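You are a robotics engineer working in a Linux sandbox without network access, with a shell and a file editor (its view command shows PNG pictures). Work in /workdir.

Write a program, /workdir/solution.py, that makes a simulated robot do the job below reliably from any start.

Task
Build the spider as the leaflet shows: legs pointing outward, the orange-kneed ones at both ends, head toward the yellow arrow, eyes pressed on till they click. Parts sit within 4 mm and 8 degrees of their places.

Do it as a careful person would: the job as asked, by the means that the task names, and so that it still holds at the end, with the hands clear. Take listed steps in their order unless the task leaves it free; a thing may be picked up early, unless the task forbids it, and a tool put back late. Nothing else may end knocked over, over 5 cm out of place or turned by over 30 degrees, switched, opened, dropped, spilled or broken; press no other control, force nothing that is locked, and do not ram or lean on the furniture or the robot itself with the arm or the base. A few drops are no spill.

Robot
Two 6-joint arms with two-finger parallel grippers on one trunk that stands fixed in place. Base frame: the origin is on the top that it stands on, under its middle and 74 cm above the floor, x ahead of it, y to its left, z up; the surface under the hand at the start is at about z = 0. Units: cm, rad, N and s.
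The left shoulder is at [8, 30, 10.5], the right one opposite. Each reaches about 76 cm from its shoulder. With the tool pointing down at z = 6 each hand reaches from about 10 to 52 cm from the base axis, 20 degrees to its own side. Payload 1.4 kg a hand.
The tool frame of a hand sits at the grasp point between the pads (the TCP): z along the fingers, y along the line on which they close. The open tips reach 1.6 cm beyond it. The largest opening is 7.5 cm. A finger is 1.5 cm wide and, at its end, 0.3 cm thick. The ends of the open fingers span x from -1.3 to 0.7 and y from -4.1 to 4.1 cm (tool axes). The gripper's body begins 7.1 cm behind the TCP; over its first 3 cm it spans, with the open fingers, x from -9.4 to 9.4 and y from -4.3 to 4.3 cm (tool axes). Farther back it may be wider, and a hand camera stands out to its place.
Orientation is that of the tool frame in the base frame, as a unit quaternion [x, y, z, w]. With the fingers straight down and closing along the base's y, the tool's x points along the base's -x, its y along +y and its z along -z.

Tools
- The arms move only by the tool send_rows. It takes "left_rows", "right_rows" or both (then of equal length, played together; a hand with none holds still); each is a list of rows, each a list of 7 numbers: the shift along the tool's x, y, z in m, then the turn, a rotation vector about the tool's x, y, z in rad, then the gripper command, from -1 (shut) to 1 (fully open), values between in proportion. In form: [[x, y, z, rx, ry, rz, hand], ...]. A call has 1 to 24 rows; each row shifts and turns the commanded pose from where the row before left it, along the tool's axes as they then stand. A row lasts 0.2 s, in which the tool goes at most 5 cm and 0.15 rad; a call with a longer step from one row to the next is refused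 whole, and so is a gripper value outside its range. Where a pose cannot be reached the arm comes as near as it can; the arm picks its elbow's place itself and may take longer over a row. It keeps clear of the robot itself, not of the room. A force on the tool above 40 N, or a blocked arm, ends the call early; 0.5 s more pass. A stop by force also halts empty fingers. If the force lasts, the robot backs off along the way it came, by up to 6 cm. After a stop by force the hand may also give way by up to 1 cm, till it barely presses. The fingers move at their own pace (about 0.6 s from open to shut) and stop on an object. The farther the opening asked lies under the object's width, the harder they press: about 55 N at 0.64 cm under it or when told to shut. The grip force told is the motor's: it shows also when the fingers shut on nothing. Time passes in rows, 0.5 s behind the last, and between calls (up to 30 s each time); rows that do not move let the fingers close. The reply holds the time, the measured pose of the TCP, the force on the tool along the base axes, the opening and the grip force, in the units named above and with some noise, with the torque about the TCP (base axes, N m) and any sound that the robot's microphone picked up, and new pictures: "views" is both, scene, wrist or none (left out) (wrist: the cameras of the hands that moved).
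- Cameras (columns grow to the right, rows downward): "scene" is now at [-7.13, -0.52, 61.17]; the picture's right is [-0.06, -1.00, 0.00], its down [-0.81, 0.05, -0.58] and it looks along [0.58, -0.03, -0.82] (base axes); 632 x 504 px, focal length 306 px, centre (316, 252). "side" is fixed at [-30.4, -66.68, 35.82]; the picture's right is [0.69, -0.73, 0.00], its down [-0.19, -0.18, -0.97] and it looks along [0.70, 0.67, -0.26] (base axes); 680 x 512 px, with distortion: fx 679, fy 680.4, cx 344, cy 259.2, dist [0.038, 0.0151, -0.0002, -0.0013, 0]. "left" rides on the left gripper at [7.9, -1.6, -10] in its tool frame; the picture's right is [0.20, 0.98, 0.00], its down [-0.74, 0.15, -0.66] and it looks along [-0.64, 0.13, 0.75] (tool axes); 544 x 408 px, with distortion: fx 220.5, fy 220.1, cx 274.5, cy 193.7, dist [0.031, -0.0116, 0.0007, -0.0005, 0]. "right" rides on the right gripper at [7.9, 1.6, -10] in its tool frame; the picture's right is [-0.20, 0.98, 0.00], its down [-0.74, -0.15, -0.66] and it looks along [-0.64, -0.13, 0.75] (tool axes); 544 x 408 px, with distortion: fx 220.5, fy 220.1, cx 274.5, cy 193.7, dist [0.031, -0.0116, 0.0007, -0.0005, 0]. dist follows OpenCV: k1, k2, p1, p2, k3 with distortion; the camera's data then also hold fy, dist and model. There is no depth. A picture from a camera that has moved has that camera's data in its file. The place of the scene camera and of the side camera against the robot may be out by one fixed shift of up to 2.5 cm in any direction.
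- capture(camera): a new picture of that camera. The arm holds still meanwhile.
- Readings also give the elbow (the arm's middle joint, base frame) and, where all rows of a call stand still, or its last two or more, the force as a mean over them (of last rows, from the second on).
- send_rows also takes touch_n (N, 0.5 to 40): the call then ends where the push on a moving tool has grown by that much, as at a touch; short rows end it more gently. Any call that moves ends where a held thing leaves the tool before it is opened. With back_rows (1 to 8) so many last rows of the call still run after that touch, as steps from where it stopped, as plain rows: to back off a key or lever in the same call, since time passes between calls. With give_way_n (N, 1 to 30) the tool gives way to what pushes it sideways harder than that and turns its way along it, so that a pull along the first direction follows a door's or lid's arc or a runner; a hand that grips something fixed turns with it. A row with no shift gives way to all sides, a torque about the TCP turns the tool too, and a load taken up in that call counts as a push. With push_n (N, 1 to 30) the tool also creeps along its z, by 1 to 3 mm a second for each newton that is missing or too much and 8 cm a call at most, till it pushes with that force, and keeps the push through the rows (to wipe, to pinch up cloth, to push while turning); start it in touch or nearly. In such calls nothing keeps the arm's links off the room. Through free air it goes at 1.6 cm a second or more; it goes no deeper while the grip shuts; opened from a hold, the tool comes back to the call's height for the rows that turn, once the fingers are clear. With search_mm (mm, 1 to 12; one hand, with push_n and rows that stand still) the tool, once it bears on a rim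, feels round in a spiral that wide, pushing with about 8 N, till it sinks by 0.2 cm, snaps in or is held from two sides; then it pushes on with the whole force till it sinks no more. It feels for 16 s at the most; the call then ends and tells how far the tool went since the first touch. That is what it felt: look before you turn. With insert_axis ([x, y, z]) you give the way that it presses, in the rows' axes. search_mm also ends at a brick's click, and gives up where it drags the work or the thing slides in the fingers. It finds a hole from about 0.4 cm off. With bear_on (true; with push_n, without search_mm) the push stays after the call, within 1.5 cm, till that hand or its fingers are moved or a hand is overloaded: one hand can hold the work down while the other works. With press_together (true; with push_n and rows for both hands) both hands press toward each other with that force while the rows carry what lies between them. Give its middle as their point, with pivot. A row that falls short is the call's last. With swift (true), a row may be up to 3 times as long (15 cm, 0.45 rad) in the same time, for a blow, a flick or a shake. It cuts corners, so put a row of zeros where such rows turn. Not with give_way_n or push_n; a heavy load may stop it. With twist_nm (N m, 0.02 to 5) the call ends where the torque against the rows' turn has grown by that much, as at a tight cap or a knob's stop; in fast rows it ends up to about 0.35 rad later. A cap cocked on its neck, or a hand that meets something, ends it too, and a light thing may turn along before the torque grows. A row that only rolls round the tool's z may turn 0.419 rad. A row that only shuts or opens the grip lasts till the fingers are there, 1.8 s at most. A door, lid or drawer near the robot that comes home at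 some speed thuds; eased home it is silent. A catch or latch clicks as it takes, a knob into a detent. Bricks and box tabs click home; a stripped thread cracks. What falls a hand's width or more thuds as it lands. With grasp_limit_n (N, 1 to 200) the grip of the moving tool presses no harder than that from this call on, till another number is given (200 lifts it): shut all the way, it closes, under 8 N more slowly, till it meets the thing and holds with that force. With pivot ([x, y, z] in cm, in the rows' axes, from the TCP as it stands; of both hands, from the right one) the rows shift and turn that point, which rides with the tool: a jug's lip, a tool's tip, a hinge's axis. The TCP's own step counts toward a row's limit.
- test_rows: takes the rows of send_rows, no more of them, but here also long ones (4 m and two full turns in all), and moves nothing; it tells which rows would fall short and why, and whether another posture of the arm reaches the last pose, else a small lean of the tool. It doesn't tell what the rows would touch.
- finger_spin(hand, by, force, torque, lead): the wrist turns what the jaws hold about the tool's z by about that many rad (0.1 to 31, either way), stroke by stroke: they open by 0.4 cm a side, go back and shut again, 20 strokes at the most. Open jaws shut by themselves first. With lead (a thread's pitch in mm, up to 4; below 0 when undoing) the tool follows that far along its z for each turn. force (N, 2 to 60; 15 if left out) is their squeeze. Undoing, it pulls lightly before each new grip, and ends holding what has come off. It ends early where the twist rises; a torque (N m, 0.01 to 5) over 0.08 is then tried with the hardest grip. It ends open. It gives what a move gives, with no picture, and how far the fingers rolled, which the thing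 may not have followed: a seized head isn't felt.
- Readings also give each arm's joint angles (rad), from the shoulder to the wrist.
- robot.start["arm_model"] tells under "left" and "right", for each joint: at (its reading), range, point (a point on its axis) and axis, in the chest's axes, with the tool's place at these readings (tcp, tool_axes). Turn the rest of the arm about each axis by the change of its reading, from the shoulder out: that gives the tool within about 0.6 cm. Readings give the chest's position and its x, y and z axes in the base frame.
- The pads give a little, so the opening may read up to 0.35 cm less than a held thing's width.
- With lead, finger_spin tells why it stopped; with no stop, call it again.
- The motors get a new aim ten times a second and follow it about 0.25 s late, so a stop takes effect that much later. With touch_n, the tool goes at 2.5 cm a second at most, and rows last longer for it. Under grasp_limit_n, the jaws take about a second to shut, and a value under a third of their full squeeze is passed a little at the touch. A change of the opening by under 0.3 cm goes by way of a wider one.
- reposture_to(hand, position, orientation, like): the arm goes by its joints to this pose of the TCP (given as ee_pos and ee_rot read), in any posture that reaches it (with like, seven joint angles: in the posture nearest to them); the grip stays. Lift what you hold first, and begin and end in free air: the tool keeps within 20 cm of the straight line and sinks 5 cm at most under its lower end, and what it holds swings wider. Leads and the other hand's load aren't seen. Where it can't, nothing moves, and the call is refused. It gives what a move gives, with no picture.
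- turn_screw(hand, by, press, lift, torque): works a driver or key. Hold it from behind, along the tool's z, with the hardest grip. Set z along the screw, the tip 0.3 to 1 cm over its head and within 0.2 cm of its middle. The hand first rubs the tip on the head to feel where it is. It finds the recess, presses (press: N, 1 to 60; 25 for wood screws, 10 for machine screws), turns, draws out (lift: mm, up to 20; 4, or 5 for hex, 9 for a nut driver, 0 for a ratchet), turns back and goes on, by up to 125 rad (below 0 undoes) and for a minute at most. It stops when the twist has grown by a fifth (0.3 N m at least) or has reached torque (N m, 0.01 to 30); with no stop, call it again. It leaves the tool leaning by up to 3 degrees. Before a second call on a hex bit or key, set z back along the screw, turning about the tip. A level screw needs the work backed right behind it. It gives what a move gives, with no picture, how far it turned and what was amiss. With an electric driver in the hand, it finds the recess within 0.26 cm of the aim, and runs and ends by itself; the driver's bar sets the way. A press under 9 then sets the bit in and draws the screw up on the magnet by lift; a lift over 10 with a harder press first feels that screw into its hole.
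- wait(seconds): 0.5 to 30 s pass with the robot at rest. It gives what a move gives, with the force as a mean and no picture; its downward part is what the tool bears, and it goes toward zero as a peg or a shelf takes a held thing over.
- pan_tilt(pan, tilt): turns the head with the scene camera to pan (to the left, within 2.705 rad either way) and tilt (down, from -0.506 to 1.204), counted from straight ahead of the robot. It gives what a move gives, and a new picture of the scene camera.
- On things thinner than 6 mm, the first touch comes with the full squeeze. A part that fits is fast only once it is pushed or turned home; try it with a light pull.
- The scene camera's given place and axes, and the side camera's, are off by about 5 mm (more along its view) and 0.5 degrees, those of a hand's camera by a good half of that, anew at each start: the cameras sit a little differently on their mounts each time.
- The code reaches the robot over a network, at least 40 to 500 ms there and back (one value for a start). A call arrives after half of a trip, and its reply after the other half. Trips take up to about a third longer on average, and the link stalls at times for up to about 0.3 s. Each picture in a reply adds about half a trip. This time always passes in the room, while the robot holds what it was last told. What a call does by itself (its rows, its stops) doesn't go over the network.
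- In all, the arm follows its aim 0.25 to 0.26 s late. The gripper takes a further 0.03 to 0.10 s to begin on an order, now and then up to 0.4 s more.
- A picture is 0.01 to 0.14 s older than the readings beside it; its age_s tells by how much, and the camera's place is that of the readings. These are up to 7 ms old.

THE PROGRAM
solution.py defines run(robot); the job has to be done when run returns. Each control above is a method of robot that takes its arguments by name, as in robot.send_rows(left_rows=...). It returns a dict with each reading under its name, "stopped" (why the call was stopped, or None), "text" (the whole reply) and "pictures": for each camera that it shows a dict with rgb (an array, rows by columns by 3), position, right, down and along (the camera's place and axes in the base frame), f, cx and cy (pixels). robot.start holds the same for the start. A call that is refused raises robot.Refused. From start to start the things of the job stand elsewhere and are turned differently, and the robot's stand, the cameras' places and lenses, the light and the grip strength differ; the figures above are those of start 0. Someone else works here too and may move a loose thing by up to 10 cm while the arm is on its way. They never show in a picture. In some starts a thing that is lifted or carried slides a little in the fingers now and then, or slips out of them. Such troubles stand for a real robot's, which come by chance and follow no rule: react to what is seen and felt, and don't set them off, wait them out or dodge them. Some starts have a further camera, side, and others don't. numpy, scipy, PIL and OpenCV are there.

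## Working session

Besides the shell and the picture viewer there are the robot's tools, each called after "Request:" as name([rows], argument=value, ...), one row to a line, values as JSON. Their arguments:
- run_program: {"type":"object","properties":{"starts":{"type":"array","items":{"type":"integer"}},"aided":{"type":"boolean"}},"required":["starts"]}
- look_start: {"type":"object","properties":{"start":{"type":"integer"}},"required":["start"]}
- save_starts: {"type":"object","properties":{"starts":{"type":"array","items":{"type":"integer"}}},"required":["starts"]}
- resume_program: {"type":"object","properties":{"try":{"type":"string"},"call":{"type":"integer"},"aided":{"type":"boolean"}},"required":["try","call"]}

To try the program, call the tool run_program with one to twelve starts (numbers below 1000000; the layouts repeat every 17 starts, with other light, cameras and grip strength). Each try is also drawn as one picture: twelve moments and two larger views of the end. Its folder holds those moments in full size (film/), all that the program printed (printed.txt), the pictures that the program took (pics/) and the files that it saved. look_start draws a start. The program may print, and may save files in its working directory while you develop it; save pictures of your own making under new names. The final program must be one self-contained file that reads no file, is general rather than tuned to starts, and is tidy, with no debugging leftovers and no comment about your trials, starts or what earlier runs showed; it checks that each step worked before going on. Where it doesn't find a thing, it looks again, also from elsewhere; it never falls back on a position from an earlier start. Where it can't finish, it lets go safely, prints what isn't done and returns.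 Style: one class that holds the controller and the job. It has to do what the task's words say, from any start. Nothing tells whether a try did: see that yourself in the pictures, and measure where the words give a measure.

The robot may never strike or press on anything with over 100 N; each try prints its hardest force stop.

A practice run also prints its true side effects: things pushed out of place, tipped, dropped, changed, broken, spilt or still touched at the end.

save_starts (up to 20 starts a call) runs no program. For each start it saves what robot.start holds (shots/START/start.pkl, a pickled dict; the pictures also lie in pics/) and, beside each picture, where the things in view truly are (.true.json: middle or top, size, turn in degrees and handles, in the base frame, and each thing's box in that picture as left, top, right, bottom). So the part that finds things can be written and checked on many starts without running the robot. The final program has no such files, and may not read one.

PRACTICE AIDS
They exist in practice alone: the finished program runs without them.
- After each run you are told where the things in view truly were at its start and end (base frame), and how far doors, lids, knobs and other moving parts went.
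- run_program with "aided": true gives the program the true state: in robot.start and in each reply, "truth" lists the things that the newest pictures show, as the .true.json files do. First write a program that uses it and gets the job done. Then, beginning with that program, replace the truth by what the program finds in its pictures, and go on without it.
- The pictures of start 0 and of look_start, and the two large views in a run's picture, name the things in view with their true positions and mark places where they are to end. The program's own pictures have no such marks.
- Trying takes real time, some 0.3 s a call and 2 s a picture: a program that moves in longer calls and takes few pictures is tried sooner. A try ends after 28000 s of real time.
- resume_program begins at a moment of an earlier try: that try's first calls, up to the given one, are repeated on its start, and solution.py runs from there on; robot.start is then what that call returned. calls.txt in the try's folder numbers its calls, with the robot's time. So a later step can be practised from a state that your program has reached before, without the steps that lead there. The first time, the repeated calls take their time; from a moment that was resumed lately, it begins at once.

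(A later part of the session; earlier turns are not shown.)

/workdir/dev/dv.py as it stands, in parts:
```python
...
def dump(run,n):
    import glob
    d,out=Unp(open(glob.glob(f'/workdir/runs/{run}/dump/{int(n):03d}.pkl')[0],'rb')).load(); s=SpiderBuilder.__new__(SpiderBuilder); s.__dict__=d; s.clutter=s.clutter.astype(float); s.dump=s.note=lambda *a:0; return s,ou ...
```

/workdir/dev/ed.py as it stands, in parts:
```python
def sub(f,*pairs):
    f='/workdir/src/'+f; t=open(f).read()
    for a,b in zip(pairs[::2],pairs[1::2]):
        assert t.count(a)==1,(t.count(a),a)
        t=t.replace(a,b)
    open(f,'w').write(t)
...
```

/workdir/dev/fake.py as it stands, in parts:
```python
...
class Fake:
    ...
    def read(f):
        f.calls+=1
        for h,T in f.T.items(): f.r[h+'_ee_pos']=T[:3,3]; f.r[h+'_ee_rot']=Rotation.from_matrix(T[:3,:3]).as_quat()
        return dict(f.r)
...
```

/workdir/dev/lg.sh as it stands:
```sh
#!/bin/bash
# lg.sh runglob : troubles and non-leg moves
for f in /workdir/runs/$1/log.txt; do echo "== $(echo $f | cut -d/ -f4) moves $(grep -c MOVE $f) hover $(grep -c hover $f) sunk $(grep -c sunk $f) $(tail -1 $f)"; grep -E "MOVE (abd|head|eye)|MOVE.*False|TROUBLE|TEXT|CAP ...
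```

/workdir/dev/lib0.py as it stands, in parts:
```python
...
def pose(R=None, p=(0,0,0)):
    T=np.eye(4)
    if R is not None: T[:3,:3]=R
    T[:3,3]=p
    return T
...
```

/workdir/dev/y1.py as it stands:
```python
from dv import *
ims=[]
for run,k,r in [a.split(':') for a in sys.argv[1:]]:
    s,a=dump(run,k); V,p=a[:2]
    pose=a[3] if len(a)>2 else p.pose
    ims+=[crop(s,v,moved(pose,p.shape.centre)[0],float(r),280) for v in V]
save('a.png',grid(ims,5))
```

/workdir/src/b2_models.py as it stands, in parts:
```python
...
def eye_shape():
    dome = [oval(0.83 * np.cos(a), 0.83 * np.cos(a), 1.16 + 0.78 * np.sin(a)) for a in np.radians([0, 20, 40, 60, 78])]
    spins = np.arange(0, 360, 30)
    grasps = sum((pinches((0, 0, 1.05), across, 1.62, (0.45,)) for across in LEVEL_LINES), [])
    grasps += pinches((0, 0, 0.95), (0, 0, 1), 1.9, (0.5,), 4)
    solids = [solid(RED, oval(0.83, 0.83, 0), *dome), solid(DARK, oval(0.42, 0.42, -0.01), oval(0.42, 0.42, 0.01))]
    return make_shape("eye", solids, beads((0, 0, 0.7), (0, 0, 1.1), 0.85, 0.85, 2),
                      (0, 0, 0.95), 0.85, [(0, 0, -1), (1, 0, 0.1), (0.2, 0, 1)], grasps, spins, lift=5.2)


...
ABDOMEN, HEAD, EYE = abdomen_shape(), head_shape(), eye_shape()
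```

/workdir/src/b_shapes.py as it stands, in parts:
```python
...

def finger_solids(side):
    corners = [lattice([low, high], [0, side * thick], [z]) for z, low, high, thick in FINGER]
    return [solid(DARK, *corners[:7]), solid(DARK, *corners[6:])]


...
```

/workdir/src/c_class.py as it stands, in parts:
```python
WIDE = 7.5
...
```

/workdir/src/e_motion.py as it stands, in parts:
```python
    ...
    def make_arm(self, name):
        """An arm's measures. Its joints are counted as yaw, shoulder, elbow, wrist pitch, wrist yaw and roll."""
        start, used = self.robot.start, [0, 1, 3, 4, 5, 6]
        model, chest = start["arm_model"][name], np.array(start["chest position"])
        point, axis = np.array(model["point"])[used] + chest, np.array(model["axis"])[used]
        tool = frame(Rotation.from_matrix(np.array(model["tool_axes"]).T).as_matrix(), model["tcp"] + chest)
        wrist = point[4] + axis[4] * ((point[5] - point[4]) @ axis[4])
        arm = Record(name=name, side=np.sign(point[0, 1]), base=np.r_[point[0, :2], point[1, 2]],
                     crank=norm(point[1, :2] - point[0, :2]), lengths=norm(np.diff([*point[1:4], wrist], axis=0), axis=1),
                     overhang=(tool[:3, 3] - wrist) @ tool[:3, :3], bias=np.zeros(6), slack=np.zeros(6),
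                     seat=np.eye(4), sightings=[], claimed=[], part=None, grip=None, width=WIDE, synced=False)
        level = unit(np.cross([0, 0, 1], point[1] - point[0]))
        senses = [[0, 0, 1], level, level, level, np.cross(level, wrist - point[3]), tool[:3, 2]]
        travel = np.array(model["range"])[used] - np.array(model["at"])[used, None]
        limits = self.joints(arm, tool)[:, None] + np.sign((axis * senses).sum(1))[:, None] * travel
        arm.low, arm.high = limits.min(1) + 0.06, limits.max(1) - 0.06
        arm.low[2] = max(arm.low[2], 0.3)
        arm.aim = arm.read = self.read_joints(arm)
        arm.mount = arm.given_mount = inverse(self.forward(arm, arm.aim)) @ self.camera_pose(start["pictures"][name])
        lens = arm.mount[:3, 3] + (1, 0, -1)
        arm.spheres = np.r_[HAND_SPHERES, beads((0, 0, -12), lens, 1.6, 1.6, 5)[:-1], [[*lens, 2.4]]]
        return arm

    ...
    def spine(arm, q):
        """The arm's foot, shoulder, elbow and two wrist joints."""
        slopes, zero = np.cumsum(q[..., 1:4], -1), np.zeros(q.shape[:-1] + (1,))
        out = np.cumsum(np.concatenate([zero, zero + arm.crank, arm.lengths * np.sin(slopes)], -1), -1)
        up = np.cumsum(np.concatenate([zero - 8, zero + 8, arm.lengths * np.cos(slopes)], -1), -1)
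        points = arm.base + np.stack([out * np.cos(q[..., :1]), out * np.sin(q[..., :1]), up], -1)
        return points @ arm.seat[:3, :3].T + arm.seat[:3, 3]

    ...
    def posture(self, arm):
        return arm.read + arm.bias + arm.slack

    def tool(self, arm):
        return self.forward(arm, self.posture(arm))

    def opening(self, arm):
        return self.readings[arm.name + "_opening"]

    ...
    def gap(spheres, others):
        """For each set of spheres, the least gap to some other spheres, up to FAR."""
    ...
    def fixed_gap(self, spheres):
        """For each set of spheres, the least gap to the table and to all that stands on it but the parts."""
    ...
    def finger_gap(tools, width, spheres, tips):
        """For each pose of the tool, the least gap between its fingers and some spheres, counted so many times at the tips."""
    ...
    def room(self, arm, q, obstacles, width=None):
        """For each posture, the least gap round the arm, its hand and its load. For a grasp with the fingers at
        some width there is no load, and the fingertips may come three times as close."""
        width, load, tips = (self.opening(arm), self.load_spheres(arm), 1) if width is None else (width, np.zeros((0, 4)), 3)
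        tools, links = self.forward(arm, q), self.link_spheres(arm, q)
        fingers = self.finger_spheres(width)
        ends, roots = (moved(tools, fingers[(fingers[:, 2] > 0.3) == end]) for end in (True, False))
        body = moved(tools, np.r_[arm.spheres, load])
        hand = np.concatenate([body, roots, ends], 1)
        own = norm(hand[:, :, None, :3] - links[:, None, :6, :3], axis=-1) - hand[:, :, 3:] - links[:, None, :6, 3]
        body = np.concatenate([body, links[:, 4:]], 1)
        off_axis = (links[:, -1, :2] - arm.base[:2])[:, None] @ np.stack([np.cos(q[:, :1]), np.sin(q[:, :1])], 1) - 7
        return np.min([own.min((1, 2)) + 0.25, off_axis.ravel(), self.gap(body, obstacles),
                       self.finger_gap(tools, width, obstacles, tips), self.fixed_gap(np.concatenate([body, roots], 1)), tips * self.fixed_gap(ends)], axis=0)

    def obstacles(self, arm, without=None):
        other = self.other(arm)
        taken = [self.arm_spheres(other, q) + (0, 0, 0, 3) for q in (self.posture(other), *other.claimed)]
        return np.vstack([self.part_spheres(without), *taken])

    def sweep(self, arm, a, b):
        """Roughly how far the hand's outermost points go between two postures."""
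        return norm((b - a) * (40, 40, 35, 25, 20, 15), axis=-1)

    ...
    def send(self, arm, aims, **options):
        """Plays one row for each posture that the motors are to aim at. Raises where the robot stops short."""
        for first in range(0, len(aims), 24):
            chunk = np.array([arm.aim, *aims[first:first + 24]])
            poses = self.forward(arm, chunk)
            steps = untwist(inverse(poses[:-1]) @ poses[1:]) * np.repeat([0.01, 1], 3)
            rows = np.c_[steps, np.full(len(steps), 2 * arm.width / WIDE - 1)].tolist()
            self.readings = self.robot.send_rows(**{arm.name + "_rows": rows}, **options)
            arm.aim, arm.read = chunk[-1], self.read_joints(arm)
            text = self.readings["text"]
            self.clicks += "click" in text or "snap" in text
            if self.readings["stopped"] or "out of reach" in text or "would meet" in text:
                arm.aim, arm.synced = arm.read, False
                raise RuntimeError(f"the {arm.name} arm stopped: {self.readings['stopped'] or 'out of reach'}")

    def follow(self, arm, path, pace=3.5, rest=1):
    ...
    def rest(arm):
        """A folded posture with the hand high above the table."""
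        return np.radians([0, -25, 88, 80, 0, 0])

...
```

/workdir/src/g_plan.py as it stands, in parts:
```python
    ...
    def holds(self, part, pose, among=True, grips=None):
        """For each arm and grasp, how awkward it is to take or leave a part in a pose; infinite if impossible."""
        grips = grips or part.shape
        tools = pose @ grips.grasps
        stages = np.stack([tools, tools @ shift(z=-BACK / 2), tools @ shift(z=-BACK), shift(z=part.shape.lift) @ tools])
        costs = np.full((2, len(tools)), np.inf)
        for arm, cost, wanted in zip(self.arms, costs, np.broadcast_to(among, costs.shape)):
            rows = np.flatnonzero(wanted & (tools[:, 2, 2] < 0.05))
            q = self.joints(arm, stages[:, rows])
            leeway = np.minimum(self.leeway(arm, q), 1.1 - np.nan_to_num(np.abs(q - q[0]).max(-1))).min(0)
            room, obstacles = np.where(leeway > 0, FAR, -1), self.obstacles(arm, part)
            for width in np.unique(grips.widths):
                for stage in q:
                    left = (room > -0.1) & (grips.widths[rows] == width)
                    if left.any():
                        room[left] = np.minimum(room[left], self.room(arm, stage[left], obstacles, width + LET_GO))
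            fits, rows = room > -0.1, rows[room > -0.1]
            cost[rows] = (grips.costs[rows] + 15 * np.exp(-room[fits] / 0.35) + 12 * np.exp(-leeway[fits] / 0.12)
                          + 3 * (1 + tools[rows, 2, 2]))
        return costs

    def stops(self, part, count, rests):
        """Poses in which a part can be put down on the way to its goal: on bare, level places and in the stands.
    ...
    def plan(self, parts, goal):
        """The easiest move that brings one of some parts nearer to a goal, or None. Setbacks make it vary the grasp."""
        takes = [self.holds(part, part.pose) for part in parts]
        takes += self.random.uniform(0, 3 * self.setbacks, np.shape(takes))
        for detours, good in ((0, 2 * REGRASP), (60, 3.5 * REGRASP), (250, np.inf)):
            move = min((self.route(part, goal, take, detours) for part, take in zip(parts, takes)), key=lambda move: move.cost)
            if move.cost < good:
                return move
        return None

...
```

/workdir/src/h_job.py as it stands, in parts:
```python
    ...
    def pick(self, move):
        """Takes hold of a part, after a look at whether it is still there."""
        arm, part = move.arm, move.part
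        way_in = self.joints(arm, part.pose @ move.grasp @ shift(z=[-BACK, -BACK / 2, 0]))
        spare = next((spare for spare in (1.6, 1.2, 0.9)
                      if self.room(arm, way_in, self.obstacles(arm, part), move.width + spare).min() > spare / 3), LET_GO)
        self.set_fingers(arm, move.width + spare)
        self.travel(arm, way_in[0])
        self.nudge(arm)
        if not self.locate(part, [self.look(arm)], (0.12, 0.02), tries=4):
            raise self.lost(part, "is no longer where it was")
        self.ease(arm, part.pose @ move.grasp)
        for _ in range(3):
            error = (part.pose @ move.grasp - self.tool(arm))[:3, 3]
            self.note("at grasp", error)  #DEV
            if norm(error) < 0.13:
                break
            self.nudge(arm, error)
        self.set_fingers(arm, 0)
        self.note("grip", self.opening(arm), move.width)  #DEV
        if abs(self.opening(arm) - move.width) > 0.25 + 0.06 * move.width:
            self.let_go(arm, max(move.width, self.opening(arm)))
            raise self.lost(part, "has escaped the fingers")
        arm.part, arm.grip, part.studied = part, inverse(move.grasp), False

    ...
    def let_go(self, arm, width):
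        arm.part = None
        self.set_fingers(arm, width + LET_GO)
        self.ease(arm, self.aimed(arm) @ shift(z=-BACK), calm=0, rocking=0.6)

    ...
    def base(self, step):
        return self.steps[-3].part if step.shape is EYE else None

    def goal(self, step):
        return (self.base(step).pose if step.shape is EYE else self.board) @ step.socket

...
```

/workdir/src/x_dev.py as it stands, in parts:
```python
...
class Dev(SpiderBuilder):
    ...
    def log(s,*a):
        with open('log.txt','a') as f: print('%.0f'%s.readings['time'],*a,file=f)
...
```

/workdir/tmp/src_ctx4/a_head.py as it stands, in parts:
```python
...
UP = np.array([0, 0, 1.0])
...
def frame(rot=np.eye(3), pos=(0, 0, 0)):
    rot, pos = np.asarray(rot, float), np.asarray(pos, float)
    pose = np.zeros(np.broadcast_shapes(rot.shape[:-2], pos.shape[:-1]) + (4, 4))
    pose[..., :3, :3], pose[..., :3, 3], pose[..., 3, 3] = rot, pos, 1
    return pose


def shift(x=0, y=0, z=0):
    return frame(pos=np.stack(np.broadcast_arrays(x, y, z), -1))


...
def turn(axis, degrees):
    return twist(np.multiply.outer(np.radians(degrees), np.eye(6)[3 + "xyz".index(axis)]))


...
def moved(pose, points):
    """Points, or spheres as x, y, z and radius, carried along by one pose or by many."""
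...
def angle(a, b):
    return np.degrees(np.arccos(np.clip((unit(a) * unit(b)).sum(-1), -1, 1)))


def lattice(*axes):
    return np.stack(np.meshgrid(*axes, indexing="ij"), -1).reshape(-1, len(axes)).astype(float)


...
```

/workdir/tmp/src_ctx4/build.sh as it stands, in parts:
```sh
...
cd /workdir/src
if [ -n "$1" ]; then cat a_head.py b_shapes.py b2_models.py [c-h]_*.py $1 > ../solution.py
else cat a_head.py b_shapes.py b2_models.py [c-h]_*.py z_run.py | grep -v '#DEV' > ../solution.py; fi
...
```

Request:
run_program(starts=[25,37,46,41,30,31,33])

```text
start 25: the program ran to its end; ended at 1385 s after 558 calls; force stops 0; side effects: none; picture: runs/024_start25/film.png
truly, at the start (base frame, cm): web board middle [35.6, -0.2, 2.6], turned -86.0 degrees; long spider leg middle [45.6, -32.1, 6.1], turned -5.0 degrees; long spider leg middle [46.0, -27.9, 6.1], turned -5.0 degrees; short spider leg middle [43.9, -36.1, 5.5], turned -5.0 degrees; short spider leg middle [45.0, -23.6, 5.5], turned -5.0 degrees; short spider leg middle [40.8, 22.4, 5.5], turned 1.0 degrees; short spider leg middle [40.6, 30.8, 5.5], turned 1.0 degrees; long spider leg middle [42.0, 26.6, 6.1], turned 1.0 degrees; long spider leg middle [41.9, 35.0, 6.1], turned 1.0 degrees; spider abdomen middle [22.1, -37.3, 3.6], turned -118.0 degrees; spider head middle [24.2, 34.4, 3.8], turned -11.0 degrees; spider eye middle [18.3, 28.0, 1.0], turned 0.0 degrees; spider eye middle [31.7, 25.6, 2.2], turned -44.0 degrees; parts stand middle [39.3, -29.4, 2.4], turned -95.0 degrees; parts stand middle [35.4, 28.6, 2.4], turned -89.0 degrees; yellow plug middle [34.9, -46.0, 0.7], turned 176.0 degrees
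truly, at the end (base frame, cm): web board middle [35.6, -0.2, 2.6], turned -86.0 degrees; long spider leg middle [43.3, 6.1, 6.5], turned 43.0 degrees; long spider leg middle [27.0, 5.0, 6.5], turned 146.0 degrees; short spider leg middle [37.6, 7.1, 5.9], turned 77.0 degrees; short spider leg middle [32.5, 6.7, 5.9], turned 111.0 degrees; short spider leg middle [38.7, -7.1, 5.9], turned -69.0 degrees; short spider leg middle [33.6, -7.5, 5.9], turned -103.0 degrees; long spider leg middle [27.8, -6.5, 6.5], turned -138.0 degrees; long spider leg middle [44.2, -5.2, 6.5], turned -32.0 degrees; spider abdomen middle [45.7, 0.6, 5.4], turned -86.0 degrees; spider head middle [28.0, -0.7, 4.5], turned -87.0 degrees; spider eye middle [28.6, 0.5, 7.3], turned -132.0 degrees; spider eye middle [28.8, -1.8, 7.3], turned -125.0 degrees; parts stand middle [35.4, 28.6, 2.4], turned -89.0 degrees; parts stand middle [39.3, -29.4, 2.4], turned -95.0 degrees; yellow plug middle [34.9, -46.0, 0.7], turned 176.0 degrees
truly, parts that move: brown prop box lid flap turns from 90 (shut) to 0 (open) degrees: 0 at the start, 0 to 0 on the way, 0 at the end
the eye had to be pushed out of a corner
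The spider is built.

start 37: the program ran to its end; ended at 2998 s after 953 calls; force stops 0; side effects: none; picture: runs/024_start37/film.png
truly, at the start (base frame, cm): web board middle [33.8, -0.5, 2.6], turned -93.0 degrees; long spider leg middle [42.9, -31.4, 6.1], turned -6.0 degrees; long spider leg middle [43.4, -27.2, 6.1], turned -6.0 degrees; short spider leg middle [41.2, -35.4, 5.5], turned -6.0 degrees; short spider leg middle [42.5, -22.9, 5.5], turned -6.0 degrees; short spider leg middle [37.7, 22.1, 5.5], turned 2.0 degrees; short spider leg middle [37.3, 30.5, 5.5], turned 2.0 degrees; long spider leg middle [38.9, 26.3, 6.1], turned 2.0 degrees; long spider leg middle [38.5, 34.7, 6.1], turned 2.0 degrees; spider abdomen middle [29.1, -31.2, 4.8], turned 16.0 degrees; spider head middle [12.4, 33.4, 2.0], turned -121.0 degrees; spider eye middle [23.8, 22.0, 2.2], turned -115.0 degrees; spider eye middle [27.1, 16.2, 0.8], turned 114.0 degrees; parts stand middle [36.6, -28.6, 2.4], turned -96.0 degrees; parts stand middle [32.2, 28.1, 2.4], turned -88.0 degrees; yellow plug middle [34.9, -46.0, 0.7], turned 176.0 degrees
truly, at the end (base frame, cm): web board middle [33.8, -0.5, 2.6], turned -93.0 degrees; long spider leg middle [42.2, 5.0, 6.5], turned 37.0 degrees; long spider leg middle [25.9, 5.5, 6.5], turned 140.0 degrees; short spider leg middle [36.7, 6.5, 5.9], turned 71.0 degrees; short spider leg middle [31.6, 6.8, 5.9], turned 105.0 degrees; short spider leg middle [36.1, -7.7, 5.9], turned -75.0 degrees; short spider leg middle [31.1, -7.5, 5.9], turned -108.0 degrees; long spider leg middle [25.5, -5.9, 6.5], turned -144.0 degrees; long spider leg middle [41.8, -6.4, 6.5], turned -40.0 degrees; spider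 abdomen middle [44.0, -1.0, 5.4], turned -93.0 degrees; spider head middle [26.2, -0.1, 4.5], turned -93.0 degrees; spider eye middle [26.9, -1.3, 7.3], turned 148.0 degrees; spider eye middle [21.9, -3.7, 2.6], turned -106.0 degrees; parts stand middle [32.2, 28.2, 2.4], turned -88.0 degrees; parts stand middle [36.6, -28.6, 2.4], turned -96.0 degrees; yellow plug middle [34.9, -46.0, 0.7], turned 176.0 degrees
truly, parts that move: brown prop box lid flap turns from 90 (shut) to 0 (open) degrees: 0 at the start, 0 to 0 on the way, 0 at the end; brown prop box lid turns from 90 (shut) to 0 (open) degrees: 0 at the start, 0 to 0 on the way, 0 at the end; brown prop box left lid wing turns from 90 (shut) to 0 (open) degrees: 0 at the start, 0 to 0 on the way, 0 at the end; brown prop box right lid wing turns from 90 (shut) to 0 (open) degrees: 0 at the start, 0 to 0 on the way, 0 at the end
the head had to be pushed out of a corner
the eye had to be pushed out of a corner
the eye has escaped the fingers
the eye had to be pushed out of a corner
the eye had to be pushed out of a corner
the eye can't be put in its place
Not put in place: eye

start 46: the program ran to its end; ended at 1874 s after 647 calls; force stops 0; side effects: none; picture: runs/024_start46/film.png
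truly, at the start (base frame, cm): web board middle [36.7, 1.9, 2.6], turned -87.0 degrees; long spider leg middle [44.8, -31.7, 6.1], turned -3.0 degrees; long spider leg middle [45.0, -27.5, 6.1], turned -3.0 degrees; short spider leg middle [43.2, -35.8, 5.5], turned -3.0 degrees; short spider leg middle [43.9, -23.3, 5.5], turned -3.0 degrees; short spider leg middle [43.4, 21.6, 5.5], turned -1.0 degrees; short spider leg middle [43.5, 30.0, 5.5], turned -1.0 degrees; long spider leg middle [44.8, 25.8, 6.1], turned -1.0 degrees; long spider leg middle [44.9, 34.2, 6.1], turned -1.0 degrees; spider abdomen middle [17.7, -31.6, 3.6], turned 142.0 degrees; spider head middle [21.9, 28.7, 3.8], turned -79.0 degrees; spider eye middle [29.0, 21.1, 2.2], turned 163.0 degrees; spider eye middle [34.9, 26.5, 2.2], turned -7.0 degrees; parts stand middle [38.2, 28.0, 2.4], turned -91.0 degrees; parts stand middle [38.3, -29.2, 2.4], turned -93.0 degrees; yellow plug middle [34.9, -46.0, 0.7], turned 176.0 degrees
truly, at the end (base frame, cm): web board middle [36.7, 1.9, 2.6], turned -87.0 degrees; long spider leg middle [44.5, 8.1, 6.5], turned 42.0 degrees; long spider leg middle [28.2, 7.2, 6.5], turned 145.0 degrees; short spider leg middle [38.9, 9.1, 5.9], turned 76.0 degrees; short spider leg middle [33.9, 8.9, 5.9], turned 109.0 degrees; short spider leg middle [34.5, -5.3, 5.9], turned -104.0 degrees; short spider leg middle [39.5, -5.0, 5.9], turned -71.0 degrees; long spider leg middle [45.1, -3.4, 6.5], turned -36.0 degrees; long spider leg middle [28.7, -4.1, 6.5], turned -140.0 degrees; spider abdomen middle [46.9, 2.4, 5.4], turned -86.0 degrees; spider head middle [20.8, 19.6, 2.0], turned -68.0 degrees; spider eye middle [29.0, 21.2, 2.2], turned 163.0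 degrees; spider eye middle [34.9, 26.5, 2.2], turned -7.0 degrees; parts stand middle [38.3, -29.2, 2.4], turned -93.0 degrees; parts stand middle [38.2, 28.0, 2.4], turned -91.0 degrees; yellow plug middle [34.9, -46.0, 0.7], turned 176.0 degrees
truly, parts that move: brown prop box lid flap turns from 90 (shut) to 0 (open) degrees: 0 at the start, 0 to 0 on the way, 0 at the end
the abdomen is no longer where it was
the head has escaped the fingers
the left arm stopped: out of reach
the left arm stopped: out of reach
the left arm stopped: out of reach
the left arm stopped: out of reach
the left arm stopped: out of reach
the left arm stopped: out of reach
the left arm stopped: out of reach
the left arm stopped: out of reach
the left arm stopped: out of reach
the left arm stopped: out of reach
the left arm stopped: out of reach
the left arm stopped: out of reach
the left arm stopped: out of reach
the left arm stopped: out of reach
the left arm stopped: out of reach
the head can't be put in its place
Not put in place: head, eye, eye

start 41: the program ran to its end; ended at 1843 s after 730 calls; force stops 0; side effects: none; picture: runs/024_start41/film.png
truly, at the start (base frame, cm): web board middle [38.2, -1.2, 2.6], turned -89.0 degrees; long spider leg middle [46.0, -30.8, 6.1], turned 8.0 degrees; long spider leg middle [45.4, -26.6, 6.1], turned 8.0 degrees; short spider leg middle [45.2, -35.1, 5.5], turned 8.0 degrees; short spider leg middle [43.5, -22.6, 5.5], turned 8.0 degrees; short spider leg middle [42.5, 21.9, 5.5], turned 0.0 degrees; short spider leg middle [42.5, 30.3, 5.5], turned 0.0 degrees; long spider leg middle [43.8, 26.1, 6.1], turned 0.0 degrees; long spider leg middle [43.8, 34.5, 6.1], turned 0.0 degrees; spider abdomen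 middle [26.0, -35.7, 4.8], turned -94.0 degrees; spider head middle [26.2, 43.1, 2.1], turned -96.0 degrees; spider eye middle [28.3, 17.1, 1.0], turned -54.0 degrees; spider eye middle [41.8, 17.5, 1.0], turned -169.0 degrees; parts stand middle [37.3, 28.2, 2.4], turned -90.0 degrees; parts stand middle [39.2, -29.6, 2.4], turned -82.0 degrees; yellow plug middle [34.9, -46.0, 0.7], turned 176.0 degrees
truly, at the end (base frame, cm): web board middle [38.2, -1.2, 2.6], turned -89.0 degrees; long spider leg middle [29.8, 4.3, 6.5], turned 144.0 degrees; long spider leg middle [46.2, 4.7, 6.5], turned 40.0 degrees; short spider leg middle [35.5, 5.8, 5.9], turned 109.0 degrees; short spider leg middle [40.5, 6.0, 5.9], turned 75.0 degrees; short spider leg middle [40.9, -8.2, 5.9], turned -72.0 degrees; short spider leg middle [35.8, -8.3, 5.9], turned -105.0 degrees; long spider leg middle [30.2, -7.1, 6.5], turned -141.0 degrees; long spider leg middle [46.6, -6.6, 6.5], turned -35.0 degrees; spider abdomen middle [48.4, -0.9, 5.4], turned -87.0 degrees; spider head middle [30.5, -1.4, 4.5], turned -89.0 degrees; spider eye middle [31.2, -0.2, 7.3], turned 60.0 degrees; spider eye middle [31.3, -2.5, 7.3], turned 79.0 degrees; parts stand middle [37.3, 28.3, 2.4], turned -90.0 degrees; parts stand middle [39.2, -29.6, 2.4], turned -82.0 degrees; yellow plug middle [34.9, -46.0, 0.7], turned 176.0 degrees
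truly, parts that move: brown prop box lid flap turns from 90 (shut) to 0 (open) degrees: 0 at the start, 0 to 0 on the way, 0 at the end
the eye had to be pushed out of a corner
the eye had to be pushed out of a corner
The spider is built.

start 30: the program ran to its end; ended at 1224 s after 514 calls; force stops 0; side effects: none; picture: runs/024_start30/film.png
truly, at the start (base frame, cm): web board middle [34.0, -0.3, 2.6], turned -93.0 degrees; long spider leg middle [43.2, -29.8, 6.1], turned 0.0 degrees; long spider leg middle [43.1, -25.6, 6.1], turned 0.0 degrees; short spider leg middle [41.8, -34.0, 5.5], turned 0.0 degrees; short spider leg middle [41.8, -21.4, 5.5], turned 0.0 degrees; short spider leg middle [40.0, 21.6, 5.5], turned -13.0 degrees; short spider leg middle [41.9, 29.8, 5.5], turned -13.0 degrees; long spider leg middle [42.3, 25.4, 6.1], turned -13.0 degrees; long spider leg middle [44.1, 33.6, 6.1], turned -13.0 degrees; spider abdomen middle [36.6, -45.2, 3.6], turned -130.0 degrees; spider head middle [24.2, 33.0, 3.8], turned -159.0 degrees; spider eye middle [20.5, 25.2, 2.2], turned 91.0 degrees; spider eye middle [30.0, 29.4, 2.2], turned -43.0 degrees; parts stand middle [36.6, -27.8, 2.4], turned -90.0 degrees; parts stand middle [36.3, 28.9, 2.4], turned -103.0 degrees; yellow plug middle [30.5, -47.5, 0.7], turned 159.0 degrees
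truly, at the end (base frame, cm): web board middle [34.0, -0.3, 2.6], turned -93.0 degrees; long spider leg middle [26.1, 5.8, 6.5], turned 139.0 degrees; long spider leg middle [42.4, 5.0, 6.5], turned 35.0 degrees; short spider leg middle [31.8, 6.9, 5.9], turned 104.0 degrees; short spider leg middle [36.9, 6.6, 5.9], turned 69.0 degrees; short spider leg middle [31.1, -7.3, 5.9], turned -109.0 degrees; short spider leg middle [36.1, -7.5, 5.9], turned -76.0 degrees; long spider leg middle [41.8, -6.4, 6.5], turned -41.0 degrees; long spider leg middle [25.4, -5.5, 6.5], turned -145.0 degrees; spider abdomen middle [44.2, -0.8, 5.4], turned -94.0 degrees; spider head middle [26.3, 0.1, 4.5], turned -93.0 degrees; spider eye middle [27.1, 1.2, 7.3], turned -51.0 degrees; spider eye middle [27.0, -1.1, 7.3], turned -99.0 degrees; parts stand middle [36.3, 28.9, 2.4], turned -103.0 degrees; parts stand middle [36.6, -27.8, 2.4], turned -90.0 degrees; yellow plug middle [30.5, -47.5, 0.7], turned 159.0 degrees
truly, parts that move: brown prop box lid flap turns from 90 (shut) to 0 (open) degrees: 0 at the start, 0 to 0 on the way, 0 at the end
The spider is built.

start 31: the program ran to its end; ended at 1524 s after 617 calls; force stops 0; side effects: none; picture: runs/024_start31/film.png
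truly, at the start (base frame, cm): web board middle [34.9, 0.4, 2.6], turned 80.0 degrees; long spider leg middle [38.5, -31.8, 6.1], turned 2.0 degrees; long spider leg middle [38.3, -27.6, 6.1], turned 2.0 degrees; short spider leg middle [37.3, -36.1, 5.5], turned 2.0 degrees; short spider leg middle [36.8, -23.5, 5.5], turned 2.0 degrees; short spider leg middle [44.9, 22.5, 5.5], turned 1.0 degrees; short spider leg middle [44.8, 30.9, 5.5], turned 1.0 degrees; long spider leg middle [46.2, 26.8, 6.1], turned 1.0 degrees; long spider leg middle [46.1, 35.2, 6.1], turned 1.0 degrees; spider abdomen middle [26.2, -36.0, 4.8], turned 173.0 degrees; spider head middle [14.1, 27.6, 2.1], turned 127.0 degrees; spider eye middle [20.2, 27.5, 1.0], turned -127.0 degrees; spider eye middle [27.5, 25.7, 2.2], turned -86.0 degrees; parts stand middle [39.6, 28.8, 2.4], turned -89.0 degrees; parts stand middle [31.8, -29.9, 2.4], turned -88.0 degrees; yellow plug middle [34.9, -46.0, 0.7], turned 176.0 degrees
truly, at the end (base frame, cm): web board middle [34.9, 0.4, 2.6], turned 80.0 degrees; long spider leg middle [43.9, 4.6, 6.5], turned 28.0 degrees; long spider leg middle [27.8, 7.3, 6.5], turned 133.0 degrees; short spider leg middle [38.6, 6.9, 5.9], turned 63.0 degrees; short spider leg middle [33.6, 7.8, 5.9], turned 97.0 degrees; short spider leg middle [31.2, -6.2, 5.9], turned -116.0 degrees; short spider leg middle [36.2, -7.0, 5.9], turned -82.0 degrees; long spider leg middle [42.1, -6.5, 6.5], turned -46.0 degrees; long spider leg middle [25.9, -3.9, 6.5], turned -151.0 degrees; spider abdomen middle [24.9, 2.1, 5.4], turned 80.0 degrees; spider head middle [42.4, -0.9, 4.5], turned 80.0 degrees; spider eye middle [41.5, -1.9, 7.3], turned -131.0 degrees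; spider eye middle [41.9, 0.3, 7.3], turned 5.0 degrees; parts stand middle [31.8, -29.9, 2.4], turned -88.0 degrees; parts stand middle [39.6, 28.8, 2.4], turned -89.0 degrees; yellow plug middle [34.9, -46.0, 0.7], turned 176.0 degrees
The spider is built.

start 33: the program ran to its end; ended at 2440 s after 862 calls; force stops 0; side effects: none; picture: runs/024_start33/film.png
truly, at the start (base frame, cm): web board middle [35.3, -0.4, 2.6], turned -87.0 degrees; long spider leg middle [39.5, -32.0, 6.1], turned -7.0 degrees; long spider leg middle [40.0, -27.5, 6.1], turned -7.0 degrees; short spider leg middle [37.6, -35.9, 5.5], turned -7.0 degrees; short spider leg middle [39.1, -23.4, 5.5], turned -7.0 degrees; short spider leg middle [44.8, 20.6, 5.5], turned 2.0 degrees; short spider leg middle [44.5, 29.0, 5.5], turned 2.0 degrees; long spider leg middle [46.0, 24.9, 6.1], turned 2.0 degrees; long spider leg middle [45.7, 33.3, 6.1], turned 2.0 degrees; spider abdomen middle [25.7, -23.3, 4.8], turned -74.0 degrees; spider head middle [21.0, 33.0, 2.6], turned -116.0 degrees; spider eye middle [21.5, 19.0, 1.0], turned -25.0 degrees; spider eye middle [20.6, 22.2, 0.8], turned -9.0 degrees; parts stand middle [39.4, 26.8, 2.4], turned -88.0 degrees; parts stand middle [33.1, -29.0, 2.4], turned -97.0 degrees; yellow plug middle [34.9, -46.0, 0.7], turned 176.0 degrees
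truly, at the end (base frame, cm): web board middle [35.3, -0.4, 2.6], turned -87.0 degrees; long spider leg middle [43.1, 5.8, 6.5], turned 42.0 degrees; long spider leg middle [26.8, 4.9, 6.5], turned 145.0 degrees; short spider leg middle [37.5, 6.8, 5.9], turned 75.0 degrees; short spider leg middle [32.5, 6.6, 5.9], turned 109.0 degrees; short spider leg middle [38.2, -7.3, 5.9], turned -69.0 degrees; short spider leg middle [33.1, -7.6, 5.9], turned -104.0 degrees; long spider leg middle [27.4, -6.6, 6.5], turned -139.0 degrees; long spider leg middle [43.8, -5.6, 6.5], turned -34.0 degrees; spider abdomen middle [45.4, 0.1, 5.4], turned -87.0 degrees; spider head middle [27.6, -0.8, 4.5], turned -86.0 degrees; spider eye middle [28.5, -1.9, 7.3], turned -132.0 degrees; spider eye middle [32.2, 31.2, 2.0], turned 98.0 degrees; parts stand middle [33.3, -29.0, 2.4], turned -97.0 degrees; parts stand middle [39.4, 26.7, 2.4], turned -88.0 degrees; yellow plug middle [34.9, -46.0, 0.7], turned 176.0 degrees
truly, parts that move: brown prop box lid flap turns from 90 (shut) to 0 (open) degrees: 0 at the start, 0 to 0 on the way, 0 at the end; brown prop box left lid wing turns from 90 (shut) to 0 (open) degrees: 0 at the start, 0 to 0 on the way, 0 at the end
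the eye is no longer where it was
the eye had to be pushed out of a corner
the eye is no longer where it was
the eye can't be put in its place
Not put in place: eye
```

```bash
cd /workdir/dev; sed -i 's/TROUBLE|TEXT/TROUBLE|SHOVE|TEXT/' lg.sh; ./lg.sh '024_start3[37]' 110; ./lg.sh 024_start46 250 | head -16; ./lg.sh 024_start41 110 | tail -14;  ./lg.sh 024_start25 110 | tail -7
```

```text
== 024_start33 moves 25 hover 32 sunk 23 2440 cpu 586.476082135
266 abdomen right 4.4 w5.7 [25.4 -23.5 2.9 ] tilt 0 > [45.2 0.2 3.4] tool 21>21 True
879 head left 27.6 w4.8 [21.5 32.8 1.9] tilt 0 > [32.5 47.4 1.6] tool 0>13 False
946 head left 13.5 w3.8 [32.2 46.8 2.1] tilt 20 > [28.3 -0.6 3.6] tool 29>22 True
1048 eye left 2.3 w1.6 [21.3 19.2 -0.0] tilt 0 > [28.5 -1.7 6.2] tool 30>30 True
1097 TEXT heard: snap
1114 eye right 104.2 w1.6 [20.1 21.5 1.0] tilt 100 > [42.5 -26.6 3.1] tool 51>29 False
1217 eye right 67.9 w1.6 [42.2 -27.1 3.1] tilt 165 > [27.8 20.5 3.1] tool 19>37 False
1312 eye left 67.6 w1.6 [27.5 20.8 3.0] tilt 165 > [29.8 22.9 3.1] tool 8>14 False
1401 eye left 67.6 w1.6 [29.8 22.9 3.0] tilt 164 > [29.8 22.9 3.1] tool 8>13 False
1490 eye left 67.3 w1.6 [29.4 22.6 3.1] tilt 165 > [29.8 22.9 3.1] tool 8>13 False
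1578 eye left 67.6 w1.6 [29.5 22.7 3.0] tilt 164 > [27.8 20.5 3.1] tool 1>19 False
1657 eye left 62.9 w1.6 [27.5 20.7 3.1] tilt 179 > [29.8 22.9 3.1] tool 15>4 False
1746 eye left 67.3 w1.6 [29.5 22.9 3.1] tilt 164 > [29.8 22.9 3.1] tool 8>13 False
1829 eye left 66.9 w1.6 [29.8 22.7 3.1] tilt 164 > [29.8 22.9 3.1] tool 8>13 False
1909 eye left 67.0 w1.6 [28.9 22.5 3.1] tilt 164 > [27.8 20.5 3.1] tool 8>14 False
2001 eye left 67.5 w1.6 [27.4 20.1 3.0] tilt 164 > [27.8 20.5 3.1] tool 1>19 False
2087 eye left 67.7 w1.6 [27.8 20.2 3.1 ] tilt 164 > [29.8 22.9 3.1] tool 4>16 False
2182 TROUBLE the eye is no longer where it was
2229 SHOVE left [32.2 23.2 3.6 ] [22.7 17.0 3.6 ]
2283 TROUBLE the eye had to be pushed out of a corner
2338 eye left 96.1 w1.6 [26.7 20.7 2.1] tilt 99 > [30.6 23.9 3.1] tool 51>32 False
2436 TROUBLE the eye is no longer where it was
== 024_start37 moves 26 hover 29 sunk 25 2998 cpu 754.009411755
270 abdomen right 21.6 w5.7 [30.3 -31.7 3.1] tilt 0 > [45.1 -1.0 3.4] tool 15>15 True
955 SHOVE left [14.2 28.9 3.7 ] [13.4 35.3 3.7 ]
1006 TROUBLE the head had to be pushed out of a corner
1069 head left 57.8 w1.1 [14.2 37.3 2.2] tilt 80 > [8.3 61.4 2.2] tool 19>6 False
1165 head left 35.2 w3.8 [7.8 61.1 2.7] tilt 82 > [37.2 45.8 1.3] tool 33>1 False
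1237 head left 22.8 w3.8 [36.9 45.9 1.5] tilt 53 > [28.2 -0.2 3.6] tool 31>22 True
1351 eye left 2.6 w1.6 [25.1 22.0 1.2 ] tilt 0 > [28.2 -1.3 6.3 ] tool 30>30 True
1406 TEXT heard: snap
1428 SHOVE left [31.0 16.5 1.6] [23.6 16.5 1.6]
1476 TROUBLE the eye had to be pushed out of a corner
1536 eye left 128.3 w1.6 [22.3 15.1 0.9] tilt 100 > [24.0 5.5 3.5] tool 42>39 False
1633 eye left 100.5 w1.6 [24.2 5.6 3.5] tilt 164 > [19.9 43.3 1.9] tool 18>26 False
1737 eye left 68.2 w1.6 [20.0 43.5 2.2] tilt 165 > [24.3 23.9 3.1] tool 18>5 False
1828 eye left 73.1 w1.6 [24.6 24.0 3.1] tilt 164 > [24.3 23.9 3.1] tool 15>8 False
1914 eye left 74.5 w1.6 [24.7 23.9 3.1 ] tilt 165 > [24.3 23.9 3.1] tool 11>11 False
2002 eye left 71.4 w1.6 [24.6 23.8 3.2] tilt 164 > [24.3 23.9 3.1] tool 24>12 False
2088 eye left 70.2 w1.6 [24.5 24.0 3.1] tilt 164 > [31.1 47.3 0.9] tool 54>32 False
2150 TROUBLE the eye has escaped the fingers
2201 SHOVE left [25.7 22.4 3.1] [17.2 15.2 3.1]
2251 TROUBLE the eye had to be pushed out of a corner
2313 SHOVE left [25.0 22.9 3.0] [17.3 15.5 3.0]
2364 TROUBLE the eye had to be pushed out of a corner
2422 eye right 118.6 w1.6 [20.6 20.3 2.2 ] tilt 100 > [29.4 -23.8 3.1] tool 44>36 False
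2532 eye right 78.9 w1.6 [29.5 -23.9 3.1] tilt 164 > [23.1 -3.6 3.5] tool 15>4 False
2627 eye right 90.0 w1.6 [23.5 -4.1 3.5] tilt 164 > [26.9 -23.8 3.1] tool 8>23 False
2720 eye right 78.1 w1.6 [27.2 -23.9 3.1] tilt 164 > [23.1 -3.6 3.5] tool 15>8 False
2824 eye right 90.6 w1.6 [23.3 -3.9 3.5] tilt 164 > [26.9 -23.8 3.1] tool 8>23 False
2918 eye right 76.1 w1.6 [26.9 -23.7 3.1] tilt 164 > [23.1 -3.6 3.5] tool 12>11 False
== 024_start46 moves 28 hover 25 sunk 18 1874 cpu 749.79783356
333 abdomen right 76.1 w5.7 [16.2 -32.3 5.7] tilt 180 > [28.3 -5.6 7.3] tool 27>27 False
357 TROUBLE the abdomen is no longer where it was
421 abdomen right 77.0 w5.7 [14.3 -23.0 5.6] tilt 180 > [29.5 -8.0 5.9] tool 37>37 False
500 abdomen right 42.0 w5.4 [28.5 -8.7 5.2] tilt 107 > [16.5 -11.1 1.3] tool 29>33 False
589 abdomen right 8.9 w5.7 [16.2 -11.2 1.9] tilt 73 > [45.6 2.0 3.4] tool 30>49 True
1188 head left 14.1 w3.8 [21.6 28.8 3.0] tilt 0 > [28.7 1.3 3.6] tool 22>22 True
1214 TROUBLE the head has escaped the fingers
1259 head left 47.8 w3.8 [20.6 20.2 2.0] tilt 81 > [16.6 -10.0 1.3] tool 46>16 False
1299 TEXT left hand out of reach, approached as far as the arm can: row 7 (row 7: the arm would meet the robot's body; short by 0.4 cm and 0.05 rad)
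1299 TROUBLE the left arm stopped: out of reach
1303 head left 52.0 w3.8 [20.8 20.1 2.1] tilt 81 > [21.9 43.5 1.3] tool 46>16 False
1342 TEXT left hand out of reach, approached as far as the arm can: row 7 (row 7: the arm would meet the robot's body; short by 0.4 cm and 0.05 rad)
1342 TROUBLE the left arm stopped: out of reach
1347 head left 37.0 w3.8 [20.8 20.2 2.1] tilt 81 > [29.8 52.6 1.6 ] tool 45>38 False
1365 TEXT left hand out of reach, approached as far as the arm can: row 7 (row 7: the arm would meet the robot's body; short by 0.3 cm and 0.05 rad)
== 024_start41 moves 15 hover 37 sunk 30 1843 cpu 311.952855342
381 abdomen right 3.7 w5.7 [25.8 -35.9 2.9] tilt 0 > [48.6 -1.3 3.4] tool 21>21 True
1036 head left 55.5 w4.8 [26.5 43.3 3.3] tilt 150 > [16.0 1.6 3.1] tool 15>45 False
1130 head right 38.5 w4.8 [16.0 1.9 3.1 ] tilt 151 > [17.6 -16.5 1.7] tool 38>27 False
1235 head right 27.3 w4.8 [17.9 -16.4 1.7] tilt 83 > [31.7 -1.6 3.6] tool 23>60 True
1352 eye left 4.8 w1.6 [42.4 17.4 0.0] tilt 0 > [31.7 -2.7 6.3] tool 30>31 True
1401 TEXT heard: snap
1424 eye left 59.4 w1.6 [28.9 16.7 1.9] tilt 164 > [30.7 26.3 3.1] tool 8>22 False
1533 SHOVE left [33.2 28.9 3.2] [26.6 19.5 3.2]
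1584 TROUBLE the eye had to be pushed out of a corner
1634 SHOVE left [31.6 24.9 3.0] [24.2 16.0 3.0]
1683 TROUBLE the eye had to be pushed out of a corner
1732 eye right 8.0 w1.6 [29.9 17.9 0. ] tilt 0 > [31.6 -0.4 6.3] tool 30>30 True
1825 TEXT heard: snap
1026 head left 13.0 w4.8 [23.5 34.8 3.1] tilt 0 > [27.5 -1.2 3.6] tool 38>38 True
1141 eye left 3.0 w1.6 [30.7 25.2 1.2] tilt 0 > [27.6 -2.3 6.3 ] tool 30>30 True
1187 TEXT heard: snap
1207 SHOVE left [17.1 25.5 2.1] [17.4 37.2 2.1]
1261 TROUBLE the eye had to be pushed out of a corner
1314 eye left 14.5 w1.6 [15.8 37.2 0.2] tilt 0 > [27.5 -0.0 6.3 ] tool 7>8 True
1368 TEXT heard: snap
```

```bash
cd /workdir/dev; grep -A26 "^1188" ../runs/024_start46/log.txt | cut -c1-130 | tail -24; grep -E " 12(8|9)[0-9]\.| 130[0-9]\." ../runs/024_start46/calls.txt | cut -c1-120 | head; cat > y8.py <<'E'
from dv import *
for k in sys.argv[3:]:
    s,_=dump(sys.argv[1],k); a=s.arms[sys.argv[2]=='right']; q=s.posture(a); m=np.min; got=[]
    np.min=lambda x,**k:(got.append(np.ravel(x)),m(x,**k))[1]
    s.room(a,q[None],s.obstacles(a)); np.min=m
    print(np.degrees(q).round(),'read',np.degrees(a.read).round(),s.tool(a)[:3,3],s.opening(a),'own off body fing fixed tips',got[-1]); print(s.spine(a,q)[-3:].ravel(),(s.tool(a)@a.mount)[:3,3])
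E
```

```text
1206    at grasp [-0.11 -0.13 -0.04]
1209    at grasp [-0.1   0.05 -0.04]
1210    grip 0.0 3.8
1214 TROUBLE the head has escaped the fingers
1214      #48 trouble
1238      #49 survey
1238      identify head 6 0.69 [19.2 20.3  2.3] tilt 81
1254      #50 study
1254      identify head 3 0.75 [19.2 20.3  2.3] tilt 81
1259 MOVE head left cost 47.8 w3.8 [20.69 20.2   2.05] tilt 81 > [ 16.65 -10.09   1.38] tool 46>16 False
1297      #51 locate head 0.79 [0.1] [ 0.11  0.04 -0.15 -0.49 -0.06 -0.2 ]
1299   TEXT left hand out of reach, approached as far as the arm can: row 7 (row 7: the arm would meet the robot's body; short by 
1299 TROUBLE the left arm stopped: out of reach
1299      #52 trouble
1303 MOVE head left cost 52.0 w3.8 [20.85 20.19  2.15] tilt 81 > [21.9  43.59  1.38] tool 46>16 False
1340      #53 locate head 0.76 [0.1] [ 0.01  0.02 -0.03 -0.01  0.11  0.33]
1342   TEXT left hand out of reach, approached as far as the arm can: row 7 (row 7: the arm would meet the robot's body; short by 
1342 TROUBLE the left arm stopped: out of reach
1342      #54 trouble
1347 MOVE head left cost 37.0 w3.8 [20.88 20.2   2.16] tilt 81 > [29.8  52.65  1.6 ] tool 45>38 False
1363      #55 locate head 0.80 [0.1] [ 0.01  0.02 -0.01  0.13  0.03  0.11]
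1365   TEXT left hand out of reach, approached as far as the arm can: row 7 (row 7: the arm would meet the robot's body; short by 
1365 TROUBLE the left arm stopped: out of reach
1365      #56 trouble
543 1290.2 s send_rows
544 1293.2 s send_rows
545 1296.6 s send_rows
546 1296.6 s capture
547 1298.7 s send_rows
548 1302.0 s send_rows
549 1302.8 s reposture_to
```

```bash
cd /workdir/dev; python y8.py 024_start46 left 52 56 60; grep -A3 "^1188" ../runs/024_start46/log.txt | cut -c1-130; python y1.py 024_start46:47:12 024_start46:50:9; grep -h "at grasp" ../runs/02[34]*/log.txt | wc -l;  grep -h " grip " ../runs/02[34]*/log.txt | wc -l; grep -c "would meet" ../runs/02[34]*/log.txt | grep -v :0
```

```text
[-81. -28. 133.  77. -44. -67.] read [-80. -29. 133.  76. -44. -66.] [16.22 20.34  5.13] 4.45 own off body fing fixed tips [1.16 6.53 3.   0.95 2.49 3.  ]
[ 3.84 40.3  33.78  7.88 16.3  27.1   7.9  16.61 19.71] [ 3.37 20.13  6.49]
[-80. -28. 133.  76. -44. -66.] read [-80. -29. 133.  75. -44. -65.] [16.33 20.03  5.12] 5.04 own off body fing fixed tips [1.38 6.65 3.   1.35 2.5  3.  ]
[ 3.77 40.33 33.76  7.96 16.34 27.15  8.   16.49 19.75] [ 3.47 19.87  6.49]
[-80. -29. 133.  76. -44. -66.] read [-80. -29. 133.  75. -44. -66.] [16.32 20.01  5.1 ] 5.04 own off body fing fixed tips [1.36 6.62 3.   1.34 2.48 3.  ]
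[ 3.76 40.38 33.73  7.95 16.39 27.15  8.   16.53 19.75] [ 3.46 19.81  6.47]
1188 MOVE head left cost 14.1 w3.8 [21.68 28.88  3.06] tilt 0 > [28.72  1.36  3.65] tool 22>22 True
1197      #47 locate head 0.72 [0.1] [ 0.11  0.04 -0.03  0.23  0.32  0.05]
1202    at grasp [ 0.02 -0.26 -0.05]
1206    at grasp [-0.11 -0.13 -0.04]
419
198
../runs/024_start46/log.txt:15
```

View /workdir/tmp/a.png

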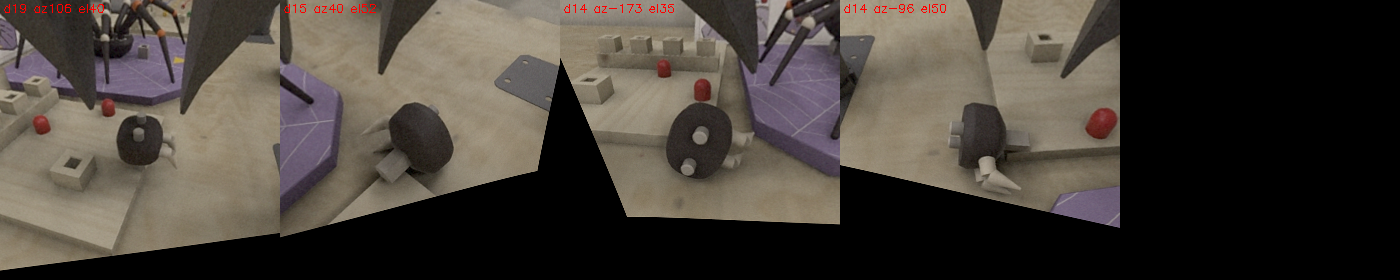

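```bash
cd /workdir/dev; python - <<'E'
from ed import *
sub('b2_models.py',"[(0, 0, -1), (1, 0, 0.1), (0.2, 0, 1)]","[(0, 0, -1), (0.45, 0, -1), (1, 0, 0.17), (0.27, 0, 1)]")
sub('b_shapes.py',"""

def finger_solids""","""FOOT_SPHERES = lattice([-2.5, 2.5], [-9, -4.5, 4.5, 9], [0], [4.9])


def finger_solids""")
sub('e_motion.py',"""        body = np.concatenate([body, links[:, 4:]], 1)
""","""        off_foot = self.gap(body[:, :len(arm.spheres)], moved(shift(*arm.base[:2]), FOOT_SPHERES))
        body = np.concatenate([body, links[:, 4:]], 1)
""","""off_axis.ravel(), self.gap(body, obstacles),
                       self.finger_gap(tools, width, obstacles, tips), self.fixed_gap(np.concatenate([body, roots], 1)), tips * self.fixed_gap(ends)], axis=0)""",
"""off_axis.ravel(), off_foot, self.gap(body, obstacles),
                       self.finger_gap(tools, width, obstacles, tips), tips * self.fixed_gap(ends),
                       self.fixed_gap(np.concatenate([body, roots], 1))], axis=0)""")
sub('g_plan.py',"""        takes += self.random.uniform(0, 3 * self.setbacks, np.shape(takes))
""",""," Setbacks make it vary the grasp.","",
"""                          + 3 * (1 + tools[rows, 2, 2]))
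""","""                          + 3 * (1 + tools[rows, 2, 2])
                          + sum(10 * np.exp(-(self.sweep(arm, q[1, fits], bad) / 15) ** 2) for bad in arm.mishaps))
""")
sub('e_motion.py',"claimed=[], part=None, grip=None, width=WIDE, synced=False)","claimed=[], mishaps=[], part=None, grip=None, width=WIDE, synced=False)",
"""                arm.aim, arm.synced = arm.read, False
""","""                arm.aim, arm.synced = arm.read, False
                arm.mishaps.append(self.posture(arm))
""")
sub('h_job.py',"""            self.let_go(arm, max(move.width""","""            arm.mishaps.append(way_in[1])
            self.let_go(arm, max(move.width""")
E
../src/build.sh x_dev.py
sed -i "s/s.dump=s.note=lambda \*a:0; return/s.dump=s.note=lambda *a:0; [a.__dict__.setdefault('mishaps',[]) for a in s.arms]; return/" dv.py
cat > y9.py <<'E'
# chains for tipped eyes
from dv import *
import re
run=sys.argv[1]; k=re.findall(r'#(\d+) locate eye',open(f'/workdir/runs/{run}/log.txt').read())[-1]
s,_=dump(run,k); [setattr(a,'read',s.rest(a)-a.bias) or setattr(a,'part',None) for a in s.arms]; s.parts=[x.part for x in s.steps[:11]]; rg=np.random.default_rng(int(sys.argv[2]))
for i in range(int(sys.argv[3])):
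    p=Record(shape=EYE,studied=True); s.setbacks=i+50
    p.pose=[x.pose for x in s.stops(p,200,EYE.rests[[-2 if i%3 else -1]]) if 15<x.pose[1,3]<30 and x.pose[0,3]>17][0]; s.parts=s.parts[:11]+[p]; out=[]; t=time.time(); s.setbacks=0
    for n in range(6):
        m=s.plan([p],s.goal(s.steps[11]))
        if m is None: out.append('NONE'); break
        out.append('t%.0f %s%.0f(%.0f>%.0f)'%(angle(p.pose[:3,2],UP),m.arm.name[0].upper(),m.cost,angle((p.pose@m.grasp)[:3,2],-UP),angle((m.stop.pose@m.grasp)[:3,2],-UP)))
        if m.stop.last: out.append('OK'); break
        P=m.stop.pose
        if angle(P[:3,2],UP)<35: P=shift(*P[:2,3],moved(P,EYE.corners)[:,2].min())
        p.pose=frame((turn('z',rg.normal()*6)@P)[:3,:3],P[:3,3]+rg.normal(size=3)*(.3,.3,.07))
    print(*out,'%.0fs'%(time.time()-t),flush=True)
E
(python y9.py 024_start33 0 8 > ../tmp/o1.txt & python y9.py 024_start31 1 8 > ../tmp/o2.txt; wait); cat ../tmp/o1.txt; echo; cat ../tmp/o2.txt
```

```text
Still running in the background as job /tmp/bash_jobs.1000/60bd40e49159 (pid 6820).
```

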